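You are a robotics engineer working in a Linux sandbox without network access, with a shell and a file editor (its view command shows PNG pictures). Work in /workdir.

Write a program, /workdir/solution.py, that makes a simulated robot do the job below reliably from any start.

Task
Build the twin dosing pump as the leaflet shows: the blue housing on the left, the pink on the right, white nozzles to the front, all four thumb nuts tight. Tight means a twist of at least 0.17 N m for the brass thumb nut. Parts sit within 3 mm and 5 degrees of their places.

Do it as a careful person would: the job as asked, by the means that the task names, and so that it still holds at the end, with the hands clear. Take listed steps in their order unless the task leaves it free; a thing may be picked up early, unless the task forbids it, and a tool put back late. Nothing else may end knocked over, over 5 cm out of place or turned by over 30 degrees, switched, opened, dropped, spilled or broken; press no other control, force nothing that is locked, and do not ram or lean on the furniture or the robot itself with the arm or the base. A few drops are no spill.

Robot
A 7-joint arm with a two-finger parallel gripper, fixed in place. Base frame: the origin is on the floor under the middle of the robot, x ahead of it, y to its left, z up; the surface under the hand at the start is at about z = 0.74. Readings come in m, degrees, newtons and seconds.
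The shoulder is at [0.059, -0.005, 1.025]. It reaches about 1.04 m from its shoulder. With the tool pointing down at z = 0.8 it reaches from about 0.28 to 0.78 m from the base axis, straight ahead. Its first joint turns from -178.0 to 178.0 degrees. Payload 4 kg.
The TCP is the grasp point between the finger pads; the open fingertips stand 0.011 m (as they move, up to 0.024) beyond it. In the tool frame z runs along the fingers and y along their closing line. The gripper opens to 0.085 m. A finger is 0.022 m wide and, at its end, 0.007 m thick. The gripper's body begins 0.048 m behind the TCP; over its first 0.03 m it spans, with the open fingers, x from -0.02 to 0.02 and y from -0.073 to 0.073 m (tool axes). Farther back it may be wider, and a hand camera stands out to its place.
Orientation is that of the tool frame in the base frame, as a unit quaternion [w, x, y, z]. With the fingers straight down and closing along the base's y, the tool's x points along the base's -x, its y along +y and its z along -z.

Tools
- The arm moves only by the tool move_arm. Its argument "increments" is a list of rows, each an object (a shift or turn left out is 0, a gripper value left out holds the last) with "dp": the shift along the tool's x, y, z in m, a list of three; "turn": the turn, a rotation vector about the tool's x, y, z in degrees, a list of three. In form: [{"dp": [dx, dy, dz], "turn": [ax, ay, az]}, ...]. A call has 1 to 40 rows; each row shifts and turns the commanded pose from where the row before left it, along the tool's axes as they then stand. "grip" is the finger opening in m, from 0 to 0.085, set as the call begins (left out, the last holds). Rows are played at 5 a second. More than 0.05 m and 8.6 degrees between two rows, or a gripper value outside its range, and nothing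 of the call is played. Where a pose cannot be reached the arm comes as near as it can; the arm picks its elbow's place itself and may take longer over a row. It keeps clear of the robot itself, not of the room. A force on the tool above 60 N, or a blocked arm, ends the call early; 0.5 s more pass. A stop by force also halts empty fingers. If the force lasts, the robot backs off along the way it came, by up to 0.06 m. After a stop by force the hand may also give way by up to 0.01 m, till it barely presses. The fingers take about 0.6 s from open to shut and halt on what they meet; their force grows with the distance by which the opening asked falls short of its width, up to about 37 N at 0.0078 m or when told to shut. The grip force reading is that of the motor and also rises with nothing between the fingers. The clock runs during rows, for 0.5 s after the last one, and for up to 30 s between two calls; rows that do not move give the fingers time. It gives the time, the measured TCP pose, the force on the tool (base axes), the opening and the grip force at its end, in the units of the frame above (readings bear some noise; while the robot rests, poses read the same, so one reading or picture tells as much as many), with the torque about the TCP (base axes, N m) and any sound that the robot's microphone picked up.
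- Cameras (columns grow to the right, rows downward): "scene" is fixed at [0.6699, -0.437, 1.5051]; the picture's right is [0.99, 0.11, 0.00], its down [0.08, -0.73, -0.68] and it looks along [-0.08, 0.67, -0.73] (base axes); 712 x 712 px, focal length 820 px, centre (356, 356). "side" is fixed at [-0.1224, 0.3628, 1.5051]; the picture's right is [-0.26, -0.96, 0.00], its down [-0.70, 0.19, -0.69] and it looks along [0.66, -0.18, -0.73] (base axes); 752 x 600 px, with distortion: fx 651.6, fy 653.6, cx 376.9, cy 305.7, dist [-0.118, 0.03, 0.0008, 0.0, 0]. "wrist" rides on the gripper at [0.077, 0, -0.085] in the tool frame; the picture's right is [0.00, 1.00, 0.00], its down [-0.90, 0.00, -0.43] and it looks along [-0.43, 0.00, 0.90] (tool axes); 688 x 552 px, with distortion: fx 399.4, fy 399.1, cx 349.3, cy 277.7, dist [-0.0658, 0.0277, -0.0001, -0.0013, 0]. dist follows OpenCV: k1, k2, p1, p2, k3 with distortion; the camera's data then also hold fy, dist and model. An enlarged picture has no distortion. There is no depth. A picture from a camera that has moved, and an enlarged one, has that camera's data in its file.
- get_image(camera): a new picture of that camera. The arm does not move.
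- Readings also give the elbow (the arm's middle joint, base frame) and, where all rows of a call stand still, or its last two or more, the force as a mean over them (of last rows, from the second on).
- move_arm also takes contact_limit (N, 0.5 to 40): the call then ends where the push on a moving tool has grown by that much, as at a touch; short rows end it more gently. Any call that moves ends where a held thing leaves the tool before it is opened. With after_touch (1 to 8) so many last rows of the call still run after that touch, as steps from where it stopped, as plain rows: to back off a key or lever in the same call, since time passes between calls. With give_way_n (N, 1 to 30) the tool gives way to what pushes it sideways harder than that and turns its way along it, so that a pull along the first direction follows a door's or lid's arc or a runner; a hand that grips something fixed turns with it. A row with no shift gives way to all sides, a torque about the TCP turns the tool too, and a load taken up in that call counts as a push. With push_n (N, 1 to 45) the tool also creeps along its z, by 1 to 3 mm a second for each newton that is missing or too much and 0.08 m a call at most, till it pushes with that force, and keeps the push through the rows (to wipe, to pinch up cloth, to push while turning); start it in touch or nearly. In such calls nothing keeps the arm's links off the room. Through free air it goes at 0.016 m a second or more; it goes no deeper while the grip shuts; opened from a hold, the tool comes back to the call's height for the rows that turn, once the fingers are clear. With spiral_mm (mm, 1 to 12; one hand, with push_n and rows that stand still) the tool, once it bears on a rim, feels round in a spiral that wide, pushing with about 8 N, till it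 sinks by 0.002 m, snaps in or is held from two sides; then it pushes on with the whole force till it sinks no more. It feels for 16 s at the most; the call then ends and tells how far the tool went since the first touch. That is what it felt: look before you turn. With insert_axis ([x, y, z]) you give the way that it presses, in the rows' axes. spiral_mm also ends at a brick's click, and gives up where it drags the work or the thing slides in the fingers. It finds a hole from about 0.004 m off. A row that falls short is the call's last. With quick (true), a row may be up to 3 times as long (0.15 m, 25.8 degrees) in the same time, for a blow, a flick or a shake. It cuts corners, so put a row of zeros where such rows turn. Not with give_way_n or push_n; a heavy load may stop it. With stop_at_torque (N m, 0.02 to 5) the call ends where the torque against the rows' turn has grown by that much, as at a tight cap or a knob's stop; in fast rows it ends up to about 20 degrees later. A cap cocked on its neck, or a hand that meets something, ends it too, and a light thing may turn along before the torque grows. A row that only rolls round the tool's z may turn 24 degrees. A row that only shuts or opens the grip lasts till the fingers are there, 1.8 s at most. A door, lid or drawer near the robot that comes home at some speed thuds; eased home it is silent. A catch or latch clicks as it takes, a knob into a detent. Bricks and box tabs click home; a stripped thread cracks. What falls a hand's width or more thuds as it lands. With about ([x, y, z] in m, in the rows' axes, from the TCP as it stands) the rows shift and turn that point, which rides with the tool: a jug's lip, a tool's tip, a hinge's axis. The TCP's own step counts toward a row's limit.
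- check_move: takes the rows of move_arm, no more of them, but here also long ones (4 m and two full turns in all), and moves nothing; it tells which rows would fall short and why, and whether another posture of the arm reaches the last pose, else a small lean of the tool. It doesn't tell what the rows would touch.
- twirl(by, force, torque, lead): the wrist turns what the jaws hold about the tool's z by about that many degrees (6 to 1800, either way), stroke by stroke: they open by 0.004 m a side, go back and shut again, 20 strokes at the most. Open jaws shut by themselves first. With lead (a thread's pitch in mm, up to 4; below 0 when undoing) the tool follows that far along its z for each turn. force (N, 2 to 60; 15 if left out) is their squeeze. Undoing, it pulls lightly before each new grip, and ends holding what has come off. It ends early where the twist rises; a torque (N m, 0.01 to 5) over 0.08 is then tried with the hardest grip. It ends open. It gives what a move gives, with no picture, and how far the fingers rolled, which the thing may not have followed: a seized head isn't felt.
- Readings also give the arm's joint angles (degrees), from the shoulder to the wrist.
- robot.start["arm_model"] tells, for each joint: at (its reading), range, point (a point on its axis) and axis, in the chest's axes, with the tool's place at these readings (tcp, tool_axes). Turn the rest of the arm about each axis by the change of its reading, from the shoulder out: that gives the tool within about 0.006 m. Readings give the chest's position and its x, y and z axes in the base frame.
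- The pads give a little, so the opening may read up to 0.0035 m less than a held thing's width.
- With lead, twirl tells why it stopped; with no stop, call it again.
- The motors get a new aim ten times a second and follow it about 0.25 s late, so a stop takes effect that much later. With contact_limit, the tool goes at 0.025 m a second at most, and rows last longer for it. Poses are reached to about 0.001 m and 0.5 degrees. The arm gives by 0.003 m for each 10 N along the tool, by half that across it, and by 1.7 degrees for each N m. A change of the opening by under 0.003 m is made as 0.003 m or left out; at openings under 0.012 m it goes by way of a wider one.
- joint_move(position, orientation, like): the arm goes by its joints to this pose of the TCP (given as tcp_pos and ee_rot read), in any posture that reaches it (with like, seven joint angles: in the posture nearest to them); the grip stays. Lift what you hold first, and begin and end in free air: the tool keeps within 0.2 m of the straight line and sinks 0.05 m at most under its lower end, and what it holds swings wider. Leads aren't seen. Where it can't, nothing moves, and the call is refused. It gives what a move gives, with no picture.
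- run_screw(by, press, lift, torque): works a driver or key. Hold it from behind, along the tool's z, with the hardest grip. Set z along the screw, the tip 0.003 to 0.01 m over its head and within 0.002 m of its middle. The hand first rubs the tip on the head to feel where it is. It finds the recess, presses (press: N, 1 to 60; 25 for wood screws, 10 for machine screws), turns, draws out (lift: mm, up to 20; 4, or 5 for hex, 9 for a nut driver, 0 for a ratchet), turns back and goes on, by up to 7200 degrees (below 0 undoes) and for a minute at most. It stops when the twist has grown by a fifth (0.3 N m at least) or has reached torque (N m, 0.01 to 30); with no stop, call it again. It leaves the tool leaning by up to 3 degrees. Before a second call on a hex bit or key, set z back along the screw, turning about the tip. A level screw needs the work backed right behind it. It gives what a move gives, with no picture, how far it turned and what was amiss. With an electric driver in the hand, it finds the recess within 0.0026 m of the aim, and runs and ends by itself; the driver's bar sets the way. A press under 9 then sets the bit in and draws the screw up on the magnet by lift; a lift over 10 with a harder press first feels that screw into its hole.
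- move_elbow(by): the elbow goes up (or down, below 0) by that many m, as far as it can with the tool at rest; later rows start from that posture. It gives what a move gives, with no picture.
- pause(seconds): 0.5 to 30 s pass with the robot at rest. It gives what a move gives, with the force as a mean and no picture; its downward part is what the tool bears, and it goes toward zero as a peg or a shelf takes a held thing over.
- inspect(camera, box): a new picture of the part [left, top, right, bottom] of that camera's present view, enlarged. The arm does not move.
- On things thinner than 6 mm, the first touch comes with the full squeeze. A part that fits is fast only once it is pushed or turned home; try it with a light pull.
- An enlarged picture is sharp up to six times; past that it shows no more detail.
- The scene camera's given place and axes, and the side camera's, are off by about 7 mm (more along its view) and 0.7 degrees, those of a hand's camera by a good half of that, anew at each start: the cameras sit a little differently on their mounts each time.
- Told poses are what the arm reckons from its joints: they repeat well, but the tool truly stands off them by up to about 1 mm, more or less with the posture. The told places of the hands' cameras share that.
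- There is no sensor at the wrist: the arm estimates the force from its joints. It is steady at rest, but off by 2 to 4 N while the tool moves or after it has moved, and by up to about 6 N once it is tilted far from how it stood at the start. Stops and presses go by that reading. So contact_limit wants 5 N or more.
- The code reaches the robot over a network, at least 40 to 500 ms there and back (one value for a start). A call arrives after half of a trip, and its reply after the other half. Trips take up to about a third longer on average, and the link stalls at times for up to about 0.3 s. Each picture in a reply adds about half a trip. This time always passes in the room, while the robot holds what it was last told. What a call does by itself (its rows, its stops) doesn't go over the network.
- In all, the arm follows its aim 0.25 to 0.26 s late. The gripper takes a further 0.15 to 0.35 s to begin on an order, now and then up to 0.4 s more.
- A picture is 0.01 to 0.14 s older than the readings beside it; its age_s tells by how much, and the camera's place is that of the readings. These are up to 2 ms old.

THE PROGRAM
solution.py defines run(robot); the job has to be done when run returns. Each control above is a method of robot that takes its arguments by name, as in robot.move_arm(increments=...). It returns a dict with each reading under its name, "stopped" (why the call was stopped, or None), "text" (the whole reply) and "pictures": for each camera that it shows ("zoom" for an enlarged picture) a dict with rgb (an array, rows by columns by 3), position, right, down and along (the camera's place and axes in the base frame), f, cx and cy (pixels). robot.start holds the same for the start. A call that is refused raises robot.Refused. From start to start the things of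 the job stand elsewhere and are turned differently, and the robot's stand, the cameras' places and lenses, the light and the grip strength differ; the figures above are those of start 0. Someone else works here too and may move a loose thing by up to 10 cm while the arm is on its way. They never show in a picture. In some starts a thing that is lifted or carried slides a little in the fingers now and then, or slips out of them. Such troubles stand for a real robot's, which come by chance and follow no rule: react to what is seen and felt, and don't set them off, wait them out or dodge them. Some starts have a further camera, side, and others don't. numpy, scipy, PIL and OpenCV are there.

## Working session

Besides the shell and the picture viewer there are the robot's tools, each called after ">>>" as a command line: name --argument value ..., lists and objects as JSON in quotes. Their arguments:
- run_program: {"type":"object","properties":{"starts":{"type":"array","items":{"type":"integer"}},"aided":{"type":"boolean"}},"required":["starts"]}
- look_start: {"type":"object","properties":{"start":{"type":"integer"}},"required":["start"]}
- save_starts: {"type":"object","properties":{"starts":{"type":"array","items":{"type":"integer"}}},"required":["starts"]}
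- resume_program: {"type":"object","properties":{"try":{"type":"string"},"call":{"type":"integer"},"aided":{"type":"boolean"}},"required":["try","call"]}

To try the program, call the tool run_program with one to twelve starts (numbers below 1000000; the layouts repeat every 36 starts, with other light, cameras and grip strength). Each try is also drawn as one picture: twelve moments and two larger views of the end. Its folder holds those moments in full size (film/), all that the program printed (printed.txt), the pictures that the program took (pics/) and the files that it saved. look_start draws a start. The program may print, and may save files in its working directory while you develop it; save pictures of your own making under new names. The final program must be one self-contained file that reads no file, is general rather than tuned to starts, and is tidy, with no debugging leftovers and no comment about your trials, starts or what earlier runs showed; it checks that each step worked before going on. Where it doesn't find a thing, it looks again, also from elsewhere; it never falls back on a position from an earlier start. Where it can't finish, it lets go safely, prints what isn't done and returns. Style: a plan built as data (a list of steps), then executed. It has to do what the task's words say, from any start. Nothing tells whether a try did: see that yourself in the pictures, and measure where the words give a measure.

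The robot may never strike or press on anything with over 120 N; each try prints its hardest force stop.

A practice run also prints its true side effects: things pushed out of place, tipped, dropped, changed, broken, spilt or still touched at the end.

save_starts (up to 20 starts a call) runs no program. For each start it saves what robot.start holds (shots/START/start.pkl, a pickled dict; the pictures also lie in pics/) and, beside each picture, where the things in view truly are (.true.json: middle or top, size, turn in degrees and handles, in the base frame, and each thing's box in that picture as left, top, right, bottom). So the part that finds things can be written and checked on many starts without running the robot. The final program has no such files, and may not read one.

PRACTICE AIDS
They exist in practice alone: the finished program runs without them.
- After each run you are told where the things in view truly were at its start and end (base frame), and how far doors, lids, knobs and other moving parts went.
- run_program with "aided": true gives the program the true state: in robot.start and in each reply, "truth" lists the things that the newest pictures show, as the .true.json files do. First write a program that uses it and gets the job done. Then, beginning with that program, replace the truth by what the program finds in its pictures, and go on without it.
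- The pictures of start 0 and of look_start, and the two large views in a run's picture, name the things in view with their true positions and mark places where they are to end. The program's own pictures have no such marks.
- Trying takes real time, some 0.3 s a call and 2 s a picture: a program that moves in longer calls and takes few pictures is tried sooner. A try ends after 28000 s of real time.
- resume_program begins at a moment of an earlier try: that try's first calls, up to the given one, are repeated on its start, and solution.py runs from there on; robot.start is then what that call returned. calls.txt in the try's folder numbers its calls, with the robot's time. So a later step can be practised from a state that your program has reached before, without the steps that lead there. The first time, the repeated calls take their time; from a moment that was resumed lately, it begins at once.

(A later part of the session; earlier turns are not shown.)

```bash
cd /workdir; ls dev runs; cat dev/p1_vision.py
```

```text
dev:
base.py
e1.py
e2.py
e3.py
e4.py
fing.py
geo.py
geo2.py
m1.png
m2.png
mont.py
p1_vision.py
p2_parts.py
p3_hand.py
summ.py
summ2.py
vis.py
x0.pkl
x1.pkl

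runs:
002_start1
004_start0
005_start0
006_start1
007_start1
008_start1
009_start1
010_start6
011_start31
011_start4
"""Builds the twin dosing pump of the leaflet, guided by the wrist camera.

Lengths are in metres and angles in degrees, except where a name or a comment says mm.
A pose is a 4 by 4 matrix. The frame of a part has its origin in the middle of its foot.
"""
from collections import namedtuple
from dataclasses import dataclass
from itertools import combinations, product

import cv2
import numpy as np
from scipy.spatial.transform import Rotation

MM = 1e-3
UP = np.array([0.0, 0.0, 1.0])


class Trouble(Exception):
    """Something did not work, and the step has to be tried afresh."""


# ---------------------------------------------------------------- geometry


def turn(vector):
    """Rotation matrix of a rotation vector in degrees."""
    return Rotation.from_rotvec(np.asarray(vector, float), degrees=True).as_matrix()


def turn_of(matrix):
    return Rotation.from_matrix(matrix).as_rotvec(degrees=True)


def frame(position=(0, 0, 0), rotation=None, yaw=0.0):
    pose = np.eye(4)
    pose[:3, :3] = turn([0, 0, yaw]) if rotation is None else rotation
    pose[:3, 3] = position
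    return pose


def inverse(pose):
    return frame(-pose[:3, :3].T @ pose[:3, 3], pose[:3, :3].T)


def place(pose, points):
    return np.asarray(points, float) @ pose[:3, :3].T + pose[:3, 3]


def nudged(pose, step):
    """The pose shifted by step[:3] (mm) and turned about its origin by step[3:] (degrees)."""
    return frame(pose[:3, 3] + np.asarray(step[:3]) * MM, turn(step[3:]) @ pose[:3, :3])


def yaw_of(pose):
    return float(np.degrees(np.arctan2(pose[1, 0], pose[0, 0])))


def wrap(angle, period=360.0):
    return (angle + period / 2) % period - period / 2


def spaced(first, last, step):
    return np.linspace(first, last, int(np.ceil(abs(last - first) / step)) + 1)


class Shape:
    """Edges to look for and solids that hide them. Built in mm, z up from the foot."""

    def __init__(self):
        self.edges, self.posts, self.cylinders, self.boxes = [], [], [], []
        self._skin = None

    def edge(self, points, tangents, outward, sign):
        """sign is 1 where the inside is the brighter side, -1 where it is the darker, else 0."""
        ones = np.ones((len(points), 1))
        self.edges.append(np.hstack([points * MM, tangents * ones, outward * ones, sign * ones]))

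    def circle(self, x, y, z, r, count, sign=0):
        a = (np.arange(count) + 0.5) * 2 * np.pi / count
        out = np.stack([np.cos(a), np.sin(a), 0 * a], 1)
        self.edge([x, y, z] + r * out, np.cross([0, 0, 1], out), out, sign)

    def polygon(self, corners, z, count, sign=0, margin=0.12):
        """A level polygon with its corners given counter-clockwise."""
        corners = np.array([[x, y, z] for x, y in corners], float)
        for a, b in zip(corners, np.roll(corners, -1, 0)):
            along = (b - a) / np.linalg.norm(b - a)
            share = np.linspace(margin, 1 - margin, count)[:, None]
            self.edge(a + share * (b - a), along, np.cross(along, [0, 0, 1]), sign)

    def rectangle(self, x, y, z, half_x, half_y, count, sign=0, yaw=0.0, margin=0.12):
        corners = np.array([[1, 1], [-1, 1], [-1, -1], [1, -1]]) * [half_x, half_y]
        self.polygon(corners @ turn([0, 0, yaw])[:2, :2].T + [x, y], z, count, sign, margin)

    def cylinder(self, x, y, low, high, r, count=0):
        """An upright solid; with count, its two outlines are edges as well."""
        self.cylinders.append(np.array([x, y, low, high, r]) * MM)
        if count:
            self.posts.append((x, y, low, high, r, count))

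    def box(self, centre, half, yaw=0.0):
        self.boxes.append((frame(np.array(centre) * MM, yaw=yaw), np.array(half) * MM))

    def samples(self, eye):
        """Rows of point, tangent, outward direction and sign, as seen from eye."""
        rows = list(self.edges)
        for x, y, low, high, r, count in self.posts:
            dx, dy = eye[0] / MM - x, eye[1] / MM - y
            spread = np.arccos(min(1.0, r / max(np.hypot(dx, dy), 1e-6)))
            z = low + (high - low) * np.linspace(0.15, 0.9, count)
            for a in np.arctan2(dy, dx) + np.array([spread, -spread]):
                c, s = np.cos(a), np.sin(a)
                row = np.tile([(x + r * c) * MM, (y + r * s) * MM, 0, 0, 0, 1, c, s, 0, 0], (count, 1))
                row[:, 2] = z * MM
                rows.append(row)
        return np.vstack(rows)

    def skin(self):
        """Points that cover the solids' sides and tops."""
        if self._skin is None:
            points = []
            for x, y, low, high, r in self.cylinders:
                rings = [(r, z) for z in spaced(low, high, 3 * MM)] + [(q, high) for q in spaced(0, r, 5 * MM)]
                for q, z in rings:
                    a = spaced(0, 2 * np.pi, min(0.6, 2.5 * MM / max(q, 1e-4)))
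                    points.append(np.stack([x + q * np.cos(a), y + q * np.sin(a), z + 0 * a], 1))
            for pose, half in self.boxes:
                step = np.clip(np.sort(half)[1] / 6, 2.5 * MM, 10 * MM)
                grid = np.stack(np.meshgrid(*(spaced(-h, h, step) for h in half)), -1).reshape(-1, 3)
                points.append(place(pose, grid[(np.abs(grid) >= half - 1e-9).any(1)]))
            self._skin = np.vstack(points)
        return self._skin

    def gap(self, points):
        """How far the nearest of the points is from the boxes; below 0 where it is inside."""
        nearest = np.inf
        for pose, half in self.boxes:
            out = np.abs((points - pose[:3, 3]) @ pose[:3, :3]) - half
            distance = np.linalg.norm(np.maximum(out, 0), axis=1) + np.minimum(out.max(1), 0)
            nearest = distance.min(initial=nearest)
        return nearest

    def hides(self, points, eye, grow):
        """Which points lie behind the solids, these being grown by grow (m)."""
        hidden = np.zeros(len(points), bool)
        ray = eye - points
        ray = np.where(np.abs(ray) < 1e-9, 1e-9, ray)
        a = (ray[:, :2] ** 2).sum(1)
        for x, y, low, high, r in self.cylinders:
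            d = points[:, :2] - [x, y]
            b = (d * ray[:, :2]).sum(1)
            root = b * b - a * ((d * d).sum(1) - (r + grow) ** 2)
            half = np.sqrt(np.maximum(root, 0))
            z0, z1 = (low - grow - points[:, 2]) / ray[:, 2], (high + grow - points[:, 2]) / ray[:, 2]
            enter = np.maximum(np.maximum((-b - half) / a, np.minimum(z0, z1)), 0)
            leave = np.minimum(np.minimum((-b + half) / a, np.maximum(z0, z1)), 1)
            hidden |= (root > 0) & (enter < leave)
        for pose, half in self.boxes:
            p, d = (points - pose[:3, 3]) @ pose[:3, :3], ray @ pose[:3, :3]
            d = np.where(np.abs(d) < 1e-9, 1e-9, d)
            t0, t1 = (-half - grow - p) / d, (half + grow - p) / d
            hidden |= np.maximum(np.minimum(t0, t1).max(1), 0) < np.minimum(np.maximum(t0, t1).min(1), 1)
        return hidden


# ---------------------------------------------------------------- pictures

class View:
    """A picture with its camera. told is the camera's pose as read, pose the corrected one."""

    def __init__(self, picture, correction=np.eye(4)):
        self.rgb = np.asarray(picture["rgb"], np.uint8)
        axes = np.stack([picture["right"], picture["down"], picture["along"]], 1)
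        self.told = frame(picture["position"], Rotation.from_matrix(axes).as_matrix())
        self.pose = self.told @ correction
        self.focal = np.array([picture["f"], picture.get("fy", picture["f"])])
        self.centre = np.array([picture["cx"], picture["cy"]]) - 0.5
        self.dist = picture.get("dist")
        self.size = np.array(self.rgb.shape[1::-1])
        self.blockers = []
        self._slopes = {}

    def project(self, points):
        local = (np.asarray(points, float) - self.pose[:3, 3]) @ self.pose[:3, :3]
        flat = local[..., :2] / np.maximum(local[..., 2:], 1e-3)
        if self.dist is not None:
            k1, k2, p1, p2, k3 = self.dist
            x, y = flat[..., 0], flat[..., 1]
            r2 = np.minimum(x * x + y * y, 2.0)
            k = 1 + r2 * (k1 + r2 * (k2 + r2 * k3))
            flat = np.stack([x * k + 2 * p1 * x * y + p2 * (r2 + 2 * x * x),
                             y * k + p1 * (r2 + 2 * y * y) + 2 * p2 * x * y], -1)
        return flat * self.focal + self.centre

    def flat(self, corner, size, z, step):
        """The picture laid out on the level z, x along its columns, with a mask of what it covers."""
        x, y = (corner[i] + step * np.arange(size[i]) for i in (0, 1))
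        grid = np.stack([*np.meshgrid(x, y), np.full((len(y), len(x)), z)], -1)
        pixels = self.project(grid)
        image = cv2.remap(self.rgb, pixels.astype(np.float32), None, cv2.INTER_CUBIC)
        return image, self.inside(pixels)

    def inside(self, pixels, margin=2):
        return ((pixels >= margin) & (pixels < self.size - 1 - margin)).all(-1)

    def scale(self, point):
        """Pixels to a millimetre at that point."""
        return self.focal[0] * MM / max((point - self.pose[:3, 3]) @ self.pose[:3, 2], 0.01)

    def slopes(self, blur):
        """Colour gradients along columns and rows, as the height of a step edge."""
        blur = round(blur * 2) / 2
        if blur not in self._slopes:
            smooth = cv2.GaussianBlur(np.sqrt(self.rgb.astype(np.float32) + 8) * 16, (0, 0), blur)
            gain = 2.5 * np.hypot(blur, 1.0) / 8
            self._slopes[blur] = [cv2.Sobel(smooth, cv2.CV_32F, i, 1 - i, scale=gain) for i in (1, 0)]
        return self._slopes[blur]

    def outline(self, shape, pose):
        """The shape's visible edge samples: their index, points, pixels, normals and signs."""
        eye = place(inverse(pose), self.pose[:3, 3])
        rows = shape.samples(eye)
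        points = place(pose, rows[:, :3])
        pixels = self.project(points)
        keep = self.inside(pixels, 4) & ~shape.hides(rows[:, :3], eye, -0.15 * MM)
        for other, other_pose, grow in self.blockers:
            back = inverse(other_pose)
            keep &= ~other.hides(place(back, points), place(back, self.pose[:3, 3]), grow)
        tangent = self.project(place(pose, rows[:, :3] + 1e-4 * rows[:, 3:6])) - pixels
        outward = self.project(place(pose, rows[:, :3] + 1e-4 * rows[:, 6:9])) - pixels
        length = np.linalg.norm(tangent, axis=1)
        keep &= length > 0.01 * self.scale(pose[:3, 3])
        normal = tangent[:, ::-1] * [1, -1] / np.maximum(length, 1e-9)[:, None]
        normal *= np.where((normal * outward).sum(1) < 0, -1, 1)[:, None]
        return np.flatnonzero(keep), rows[keep, :3], pixels[keep], normal[keep], rows[keep, 9]

    def strength(self, pixels, normal, sign, blur):
        """How much of an edge with that normal and sign lies at pixels (samples by places by 2)."""
        at = np.ascontiguousarray(pixels, np.float32)
        gx, gy = (cv2.remap(g, at, None, cv2.INTER_LINEAR) for g in self.slopes(blur))
        nx, ny = (normal[:, i, None, None].astype(np.float32) for i in (0, 1))
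        across, along = gx * nx + gy * ny, gy * nx - gx * ny
        size = np.sqrt(np.einsum("ijk,ijk->ij", across, across) / 3)
        stray = np.sqrt(np.einsum("ijk,ijk->ij", along, along) / 3)
        wrong = across.sum(2) * sign[:, None] > 0
        return np.where(wrong, 0, size) * (stray < 0.6 * size + 1)

    def match(self, shape, pose, reach):
        """The picture's edges within reach (mm) of the shape's: index, points, normals, pixels, weights."""
        index, points, pixels, normal, sign = self.outline(shape, pose)
        if not len(index):
            return index, points, normal, pixels, sign
        span = max(2.5, reach * self.scale(pose[:3, 3]))
        blur = float(np.clip(span / 6, 1, 3))
        offsets = np.arange(-np.ceil(span) - 1, np.ceil(span) + 2)
        s = self.strength(pixels[:, None] + offsets[None, :, None] * normal[:, None], normal, sign, blur)
        before, here, after = s[:, :-2], s[:, 1:-1], s[:, 2:]
        peak = (here > before) & (here >= after) & (here > 5) & (before > 0) & (after > 0)
        worth = peak * here / (here + 25) * np.exp(-(offsets[1:-1] / span) ** 2)
        best, each = worth.argmax(1), np.arange(len(s))
        a, b, c = before[each, best], here[each, best], after[each, best]
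        shift = offsets[1:-1][best] + 0.5 * (a - c) / np.minimum(a - 2 * b + c, -1e-6) * peak[each, best]
        return index, points, normal, pixels + shift[:, None] * normal, peak[each, best] * b / (b + 12)


Fit = namedtuple("Fit", "pose share count doubt")


def misfit(view, pose, points, normal, found):
    """Distances (mm) of model points from the edges found, and their change with a nudge of the pose."""
    world = place(pose, points)
    pixels, scale = view.project(world), view.scale(pose[:3, 3])
    slope = np.stack([((view.project(world + 0.1 * MM * axis) - pixels) * normal).sum(1)
                      for axis in np.eye(3)], 1) / (0.1 * scale)
    lever = np.cross((world - pose[:3, 3]) / MM, slope) * np.pi / 180
    return ((pixels - found) * normal).sum(1) / scale, np.hstack([slope, lever])


def offset(pose, origin):
    """The nudge that takes origin to pose."""
    return np.concatenate([(pose[:3, 3] - origin[:3, 3]) / MM, turn_of(pose[:3, :3] @ origin[:3, :3].T)])


def fit(shape, pose, views, spread, reaches=(1.5, 0.8, 0.4), expected=None, axes=np.eye(3)):
    """Moves the shape onto the pictures' edges.

    spread tells how far (mm, degrees, along the given axes) it may be from expected. share is the
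    part of its visible outline that then lies on an edge, doubt the error left in each direction.
    """
    expected = pose if expected is None else expected
    basis = np.kron(np.eye(2), axes)
    prior = basis @ np.diag(np.asarray(spread, float) ** -2) @ basis.T
    for reach in reaches:
        matches = [view.match(shape, pose, reach)[1:] for view in views]
        for _ in range(4):
            matrix, pull, good, count = prior.copy(), prior @ offset(pose, expected), 0, 0
            for view, (points, normal, found, weight) in zip(views, matches):
                pixel = 1 / view.scale(pose[:3, 3])
                error, slopes = misfit(view, pose, points, normal, found)
                trust = weight / (1 + (error / max(reach / 4, 0.6 * pixel)) ** 2) / max(0.12, 0.6 * pixel) ** 2
                matrix += slopes.T @ (slopes * trust[:, None])
                pull += slopes.T @ (error * trust)
                good += ((weight > 0) & (np.abs(error) < max(0.25, 0.9 * pixel))).sum()
                count += len(points)
            pose = nudged(pose, -np.linalg.solve(matrix, pull))
    return Fit(pose, good / max(count, 12), count, np.sqrt(np.diag(np.linalg.inv(matrix))))


def seek(shape, poses, views, shifts, grain):
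    """Of all the poses, each moved by all the shifts (m, grain mm apart), the one that fits best."""
    best, best_score = poses[0], -1.0
    for pose in poses:
        total, count = np.zeros(len(shifts)), 0
        for view in views:
            _, points, _, normal, sign = view.outline(shape, pose)
            if len(points):
                blur = float(np.clip(0.6 * grain * view.scale(pose[:3, 3]), 1, 5))
                pixels = view.project(place(pose, points)[:, None] + shifts)
                s = view.strength(pixels, normal, sign, blur)
                total += (s / (s + 20)).sum(0)
                count += len(points)
        if total.max() / (count + 10) > best_score:
            best_score = total.max() / (count + 10)
            best = frame(pose[:3, 3] + shifts[total.argmax()], pose[:3, :3])
    return best


def lattice(*ranges):
    """All combinations of the values (mm) along x, y and z, as shifts in m."""
    return np.array(list(product(*ranges)), float) * MM


def spun(pose, angles):
    return [pose @ frame(yaw=angle) for angle in angles]
```

```bash
cd /workdir; cat dev/p2_parts.py; cat dev/p3_hand.py; cat dev/e4.py; cat dev/mont.py
```

```text
# ---------------------------------------------------------------- the parts (sizes in mm)

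TABLE_Z = 0.74
TRAY_FLOOR = 4.0
DECK, DISC, SHAFT_TOP, STUD_TOP = 54.5, 57.0, 69.2, 112.0
SHAFT_X, STUD, PIN_CIRCLE = 56.0, 28.5, 18.0
ROTOR_TOP, PIN_TOP, PLATE_TOP = 7.9, 31.0, 48.7
PINS = PIN_CIRCLE * np.array([[1, 0], [-1, 0], [0, 1], [0, -1]])
LEFT, RIGHT = -1, 1


def drive_shape():
    """The labelled front faces -y."""
    shape = Shape()
    shape.box([0, 0, DECK / 2], [112.5, 52.5, DECK / 2])
    for x in (-SHAFT_X, SHAFT_X):
        shape.circle(x, 0, DISC, 25, 40, 1)
        shape.circle(x, 0, DECK, 27, 48, -1)
        shape.cylinder(x, 0, DECK, DISC, 25)
        shape.rectangle(x, 0, SHAFT_TOP, 3.45, 3.45, 4, 1)
        shape.box([x, 0, SHAFT_TOP - 6], [3.5, 3.5, 6])
        for corner in (-STUD, STUD):
            shape.circle(x + corner, corner, STUD_TOP, 1.52, 12)
            shape.cylinder(x + corner, corner, DECK, 99.5, 4.2)
            shape.cylinder(x + corner, corner, 103, STUD_TOP - 1, 2.5, 6)
    return shape


def rotor_shape():
    shape = Shape()
    shape.circle(0, 0, ROTOR_TOP, 25, 64)
    shape.cylinder(0, 0, 0, ROTOR_TOP, 25)
    shape.rectangle(0, 0, ROTOR_TOP, 4.35, 4.35, 4)
    for x, y in PINS:
        shape.circle(x, y, PIN_TOP, 1.52, 12)
        shape.cylinder(x, y, ROTOR_TOP, PIN_TOP - 1, 2.5, 8)
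    return shape


def roller_shape():
    shape = Shape()
    shape.circle(0, 0, 16, 2.92, 24, -1)
    shape.circle(0, 0, 16, 7, 40, 1)
    shape.circle(0, 0, 0, 7, 32)
    shape.cylinder(0, 0, 0, 16, 7, 6)
    return shape


def cage_shape():
    shape = Shape()
    shape.circle(0, 0, 4.7, 24, 64)
    shape.cylinder(0, 0, 0, 4.7, 24)
    shape.cylinder(0, 0, 4.7, 14.5, 7.45, 3)
    for x, y in PINS:
        shape.circle(x, y, 4.7, 2.97, 16)
    return shape


def housing_shape():
    """The nozzles point to -y. The lid is clear, so it hides nothing."""
    shape = Shape()
    shape.circle(0, 0, 45, 30.95, 56)
    shape.circle(0, 0, 45, 27.3, 56)
    shape.cylinder(0, 0, 0, 45, 30.95)
    shape.rectangle(0, 0, PLATE_TOP, 36.8, 36.8, 12)
    for corner in (-STUD, STUD):
        shape.circle(corner, corner, PLATE_TOP, 3.28, 16)
    shape.box([0, 0, 55], [14, 6, 6.4], -45)
    shape.rectangle(0, 0, 61.5, 13.7, 5.8, 7, 0, -45, 0.2)
    return shape


def housing_bulk():
    shape = housing_shape()
    shape.box([0, 0, 47], [37, 37, 2])
    for x in (-14, 14):
        shape.box([x, -36, 25], [5, 10, 5])
    return shape


def nut_shape():
    shape = Shape()
    shape.circle(0, 0, 13, 2.8, 32, -1)
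    shape.circle(0, 0, 13, 12.1, 54)
    shape.cylinder(0, 0, 4, 13, 11.7)
    return shape


@dataclass(eq=False)
class Kind:
    name: str
    shape: Shape
    radius: float
    height: float
    period: float      # it looks the same after this turn; 0 if it is round
    rings: tuple       # the level of its most telling circles, then their radii
    grips: tuple       # the closing direction (None for any) and the width of each way to hold it
    tip: float         # the level of the fingertips on it
    ledge: float       # the level of what lies under the fingertips
    bulk: Shape = None

    def __post_init__(self):
        self.bulk = self.bulk or self.shape


HANDLE = ((45, 11.8), (-45, 27.4))
DRIVE = Kind("drive", drive_shape(), 115, STUD_TOP, 180, (DECK + 1, 26.5), (), 0, 0)
ROTOR = Kind("rotor", rotor_shape(), 25, PIN_TOP, 90, (ROTOR_TOP, 25), ((None, 50),), 1.5, 0)
ROLLER = Kind("roller", roller_shape(), 7, 16, 0, (16, 2.9, 7), ((None, 14),), 7, 0)
CAGE = Kind("roller cage", cage_shape(), 24, 15, 90, (4.7, 24), ((None, 14.9),), 8, 4.7)
BLUE = Kind("blue housing", housing_shape(), 52, 62, 360, (45, 27.3, 31), HANDLE, 50.5, PLATE_TOP, housing_bulk())
PINK = Kind("pink housing", housing_shape(), 52, 62, 360, (45, 27.3, 31), HANDLE, 50.5, PLATE_TOP, housing_bulk())
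NUT = Kind("thumb nut", nut_shape(), 12.5, 13, 0, (13, 2.8, 12.1), ((None, 24.6),), 4.5, 0)


@dataclass(eq=False)
class Thing:
    kind: Kind
    pose: np.ndarray
    merit: float = 0.0

    @property
    def position(self):
        return self.pose[:3, 3]

    @property
    def middle(self):
        return place(self.pose, [0, 0, self.kind.height * MM / 2])


# ---------------------------------------------------------------- the hand

FLIP = np.diag([1.0, -1.0, -1.0])
WIDE_OPEN = 85.0


def fingertip(opening):
    """How far (mm) the fingertips stand beyond the TCP at that opening (mm)."""
    return 24.1 - 57 + np.sqrt(57 ** 2 - (opening / 2 - 6) ** 2)


def hand_shape(opening, closing_to=None):
    """The hand as boxes in the tool frame; with closing_to, all that the fingers pass over as they shut."""
    shape, half = Shape(), opening / 2
    inner = half if closing_to is None else closing_to / 2
    tip = fingertip(2 * inner)
    for side in (-1, 1):
        for x, near, far, top, bottom in ((11, inner, half + 7.5, tip - 38, tip),
                                          (8, half + 7, half + 14.5, tip - 38, tip - 6.5),
                                          (14, inner + 2, half + 24, tip - 48, tip - 29),
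                                          (20, 0, 55 + 0.42 * half, -80, tip - 42)):
            shape.box([0, side * (near + far) / 2, (top + bottom) / 2], [x, (far - near) / 2, (bottom - top) / 2])
    shape.box([0, 0, -200], [50, 50, 125])
    shape.box([70, 0, -112], [38, 28, 45])
    shape.box([-55, 0, -125], [30, 50, 50])
    return shape


def pointing(heading, tilt=0.0):
    """Fingers down and the camera's side towards heading; tilt swings the fingers that way."""
    return turn([0, 0, heading]) @ FLIP @ turn([0, tilt, 0])


def heading_of(pose):
    return float(np.degrees(np.arctan2(pose[0, 1], -pose[1, 1])))


def raised(pose, height):
    return frame(pose[:3, 3] + height * UP, pose[:3, :3])


class Hand:
    """Moves the tool to poses, and keeps track of the pose that the arm was last told to take."""

    def __init__(self, robot):
        self.robot = robot
        model, chest = robot.start["arm_model"], np.array(robot.start["chest position"])
        joints = np.array(model["point"])
        self.shoulder = chest + [*joints[0, :2], joints[1, 2]]
        self.length = np.linalg.norm(joints[5] - model["tcp"])
        upper, lower = np.linalg.norm(joints[3] - joints[1]), np.linalg.norm(joints[5] - joints[3])
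        self.span = [np.sqrt(upper ** 2 + lower ** 2 + 2 * upper * lower * np.cos(np.radians(bend)))
                     for bend in (141, 20)]
        self.skew = np.zeros(3)
        self.read(robot.start)
        self.aim, self.doubt = self.pose.copy(), np.full(6, 0.05)
        wrist = robot.start["joint angles"][6]
        self.twist = wrist + wrap(heading_of(self.pose) - self.bearing(self.pose[:3, 3]) - wrist)

    def read(self, reply):
        w, x, y, z = reply["ee_rot"]
        self.reply = reply
        self.pose = frame(np.array(reply["tcp_pos"]) + self.skew, Rotation.from_quat([x, y, z, w]).as_matrix())
        self.opening = reply["grip_width"] / MM
        return reply

    def learn(self, pose):
        """The tool scatters a little about its aim, so each reading betters the estimate of that aim."""
        error = offset(pose, self.aim)
        for part, limit in ((slice(0, 3), 2.0), (slice(3, 6), 1.0)):
            if np.abs(error[part]).max() > limit:
                self.doubt[part] += 1.0
        gain = self.doubt / (self.doubt + np.repeat([0.08, 0.05], 3))
        self.aim, self.doubt = nudged(self.aim, gain * error), (1 - gain) * self.doubt

    def resume(self, reply):
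        """Takes up the pose at which a call that steers by itself has left the tool."""
        self.read(reply)
        self.aim, self.doubt = self.pose.copy(), np.full(6, 0.3)
        self.twist = self.twist_at(self.aim, np.inf)
        return reply

    def bearing(self, point):
        return float(np.degrees(np.arctan2(point[1] - self.shoulder[1], point[0] - self.shoulder[0])))

    def around(self, bearing, distance, z):
        return np.append(self.shoulder[:2] + turn([0, 0, bearing])[:2, 0] * distance, z)

    def twist_at(self, pose, limit=186):
        """The wrist's turn at that pose: the one nearest to its present turn that its range allows."""
        twist = heading_of(pose) - self.bearing(pose[:3, 3])
        near = self.twist + wrap(twist - self.twist)
        return near if abs(near) <= limit else wrap(twist)

    def stretch(self, pose):
        """From the shoulder to the wrist at that pose."""
        return pose[:3, 3] - self.length * pose[:3, 2] - self.shoulder

    def reaches(self, pose):
        return self.span[0] <= np.linalg.norm(self.stretch(pose)) <= self.span[1]

    def within_reach(self, pose):
        """The pose, moved towards the robot or away from it as far as the arm needs."""
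        arm = self.stretch(pose)
        length = np.clip(np.linalg.norm(arm), *self.span)
        level = np.sqrt(max(length ** 2 - arm[2] ** 2, 0.01))
        return frame(pose[:3, 3] + np.append(arm[:2] * (level / np.linalg.norm(arm[:2]) - 1), 0), pose[:3, :3])

    def line(self, start, end, step, angle=8.0):
        change = offset(end, start)
        count = int(max(1, np.ceil(np.linalg.norm(change[:3]) * MM / step),
                        np.ceil(np.linalg.norm(change[3:]) / angle)))
        return [nudged(start, change * (i + 1) / count) for i in range(count)]

    def follow(self, poses, grip=None, **limits):
        """Plays the poses as rows. Returns why the call stopped, or None."""
        for first in range(0, len(poses), 40):
            rows, aim, way = [], self.aim, np.zeros(6)
            for pose in poses[first:first + 40]:
                shift = np.round(place(inverse(aim), pose[:3, 3]), 4)
                swing = np.round(turn_of(aim[:3, :3].T @ pose[:3, :3]), 2)
                rows.append({"dp": shift.tolist(), "turn": swing.tolist()})
                aim = aim @ frame(shift, turn(swing))
                way += np.repeat([np.linalg.norm(shift) / MM, np.linalg.norm(swing)], 3)
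            if grip is not None:
                limits["grip"] = float(np.clip(grip, 0, WIDE_OPEN)) * MM
            start = self.aim
            reply = self.read(self.robot.move_arm(increments=rows, **limits))
            if reply["stopped"]:
                trail = [start] + poses[first:first + 40]
                self.aim = nearest_on(trail, self.pose[:3, 3])
                self.doubt += np.repeat([0.05, 0.005], 3)
            else:
                self.aim = aim
                self.doubt += (way * np.repeat([0.002, 0.001], 3)) ** 2 + np.repeat([0.002, 0.0005], 3)
            self.learn(self.pose)
            self.twist = self.twist_along(start, poses[first:first + 40])
            if reply["stopped"]:
                return reply["stopped"]
        return None

    def twist_along(self, start, poses):
        """The wrist's turn after those rows, counted on through whole turns."""
        done = int(np.argmin([np.linalg.norm(offset(pose, self.aim) * np.repeat([1, 5], 3)) for pose in poses]))
        for pose in [start] + poses[:done] + [self.aim]:
            self.twist = self.twist_at(pose, np.inf)
        return self.twist

    def run(self, poses, grip=None):
        """Plays rows that are to meet nothing."""
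        stopped = self.follow(poses, grip)
        if stopped:
            raise Trouble("a move was stopped: " + stopped)
        error = offset(self.pose, poses[-1])
        if np.linalg.norm(error[:3]) > 8 or np.linalg.norm(error[3:]) > 3:
            raise Trouble("the arm fell short of its aim")

    def go(self, pose, grip=None, step=0.03):
        self.run(self.line(self.aim, pose, step) + [pose], grip)

    def feel(self, pose, force, step=1.5 * MM):
        """Goes straight to the pose unless it meets something; returns the way left to go, in mm."""
        self.follow(self.line(self.aim, pose, step, 2.0), contact_limit=force)
        return float(np.linalg.norm(self.pose[:3, 3] - pose[:3, 3]) / MM)

    def set_grip(self, opening):
        self.follow([self.aim], opening)
        self.follow([self.aim])
        return self.opening

    def travel(self, goal, level, grip=None):
        """Rises to the level, crosses over to the goal with the wrist inside its range, and comes down."""
        start = self.aim
        ends = [self.within_reach(raised(pose, max(0.0, level - pose[2, 3]))) for pose in (start, goal)]
        headings = [self.twist + self.bearing(start[:3, 3]), self.twist_at(goal) + self.bearing(goal[:3, 3])]
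        leans = [turn_of(pointing(heading).T @ pose[:3, :3]) for heading, pose in zip(headings, ends)]
        swing = abs(headings[1] - headings[0]) + np.linalg.norm(leans[1] - leans[0])
        count = int(max(1, np.ceil(np.linalg.norm(ends[1][:3, 3] - ends[0][:3, 3]) / 0.03), np.ceil(swing / 8)))
        way = [ends[0]]
        for share in np.arange(1, count + 1) / count:
            position, heading, lean = (a + share * (b - a) for a, b in ([e[:3, 3] for e in ends], headings, leans))
            way.append(self.within_reach(frame(position, pointing(heading) @ turn(lean))))
        poses = []
        for a, b in zip([start] + way, way + [goal]):
            poses += self.line(a, b, 0.035, 8.3)
        self.run(poses + [goal], grip)


def nearest_on(trail, point):
    """The pose along the trail of poses that lies nearest to the point."""
    spots = []
    for a, b in zip(trail, trail[1:]):
        step = b[:3, 3] - a[:3, 3]
        share = np.clip((point - a[:3, 3]) @ step / max(step @ step, 1e-12), 0, 1)
        spots.append(nudged(a, share * offset(b, a)))
    return min(spots, key=lambda pose: np.linalg.norm(pose[:3, 3] - point))
import pickle
def run(robot):
    h=Hand(robot); log=[]
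    def pic(tag,box=None):
        p=robot.get_image(camera='wrist')['pictures']['wrist'] if box is None else robot.inspect(camera='wrist',box=box)['pictures']['zoom']
        log.append(dict(tag=tag,pic=p,pose=h.pose,aim=h.aim,w=h.opening)); return p
    def say(tag): print(tag,offset(h.pose,h.aim).round(2),h.reply['joint angles'],round(h.twist),h.reply['t'])
    dr=[t for t in robot.start['truth'] if t['name']=='pump drive'][0]
    c=np.array(dr['centre']); az=h.bearing(c)
    side=1 if h.bearing(h.pose[:3,3])>az else -1
    for r,tilt,sg in ((0.56,24,1),(0.44,0,-1)):
        for d in (48,24,0,-24,-48):
            b=az+d*side*sg
            h.travel(frame(h.around(b,r,1.08),pointing(b,tilt)),1.08); say('s'); pic('survey')
    for tw,tilt in ((0,0),(0,25),(-70,20),(-150,0),(70,20),(150,0)):
        R=pointing(az+tw,tilt)
        eye=R@[-0.3,0,0.95]
        goal=h.within_reach(frame(c-eye*0.23-R@[.077,0,-.085],R))
        h.travel(goal,0.93); say('c'); p=pic('calib')
        v=View(p)
        for sx in (-1,1):
            X=c+turn([0,0,dr['yaw']])@[sx*.056,0,.02]; u=v.project(X); hh=v.scale(X)*66
            u=np.clip(u,[hh,hh*.8],[688-hh,552-hh*.8])
            pic('calibz',[float(x) for x in (u[0]-hh,u[1]-hh*.8,u[0]+hh,u[1]+hh*.8)])
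    print(robot.check_move(increments=[{'dp':[0,0,-.05]},{'dp':[1,0,0]}]))
    print(robot.check_move(increments=[{'dp':[0,0,-.05]}]))
    pickle.dump(dict(log=log,start=robot.start),open('log.pkl','wb'))
import cv2,numpy as np,sys
def mont(files,cols,w,h=None,labels=None):
    ims=[]
    for i,f in enumerate(files):
        im=cv2.imread(f) if isinstance(f,str) else f
        hh=h or int(w*im.shape[0]/im.shape[1])
        s=min(w/im.shape[1],hh/im.shape[0])
        r=cv2.resize(im,None,fx=s,fy=s,interpolation=cv2.INTER_AREA if s<1 else cv2.INTER_CUBIC)
        c=np.zeros((hh,w,3),np.uint8); c[:r.shape[0],:r.shape[1]]=r[:hh,:w]
        if labels: cv2.putText(c,str(labels[i]),(4,18),0,0.6,(0,0,255),2)
        ims.append(c)
    while len(ims)%cols: ims.append(np.zeros_like(ims[0]))
    return np.vstack([np.hstack(ims[i:i+cols]) for i in range(0,len(ims),cols)])
```

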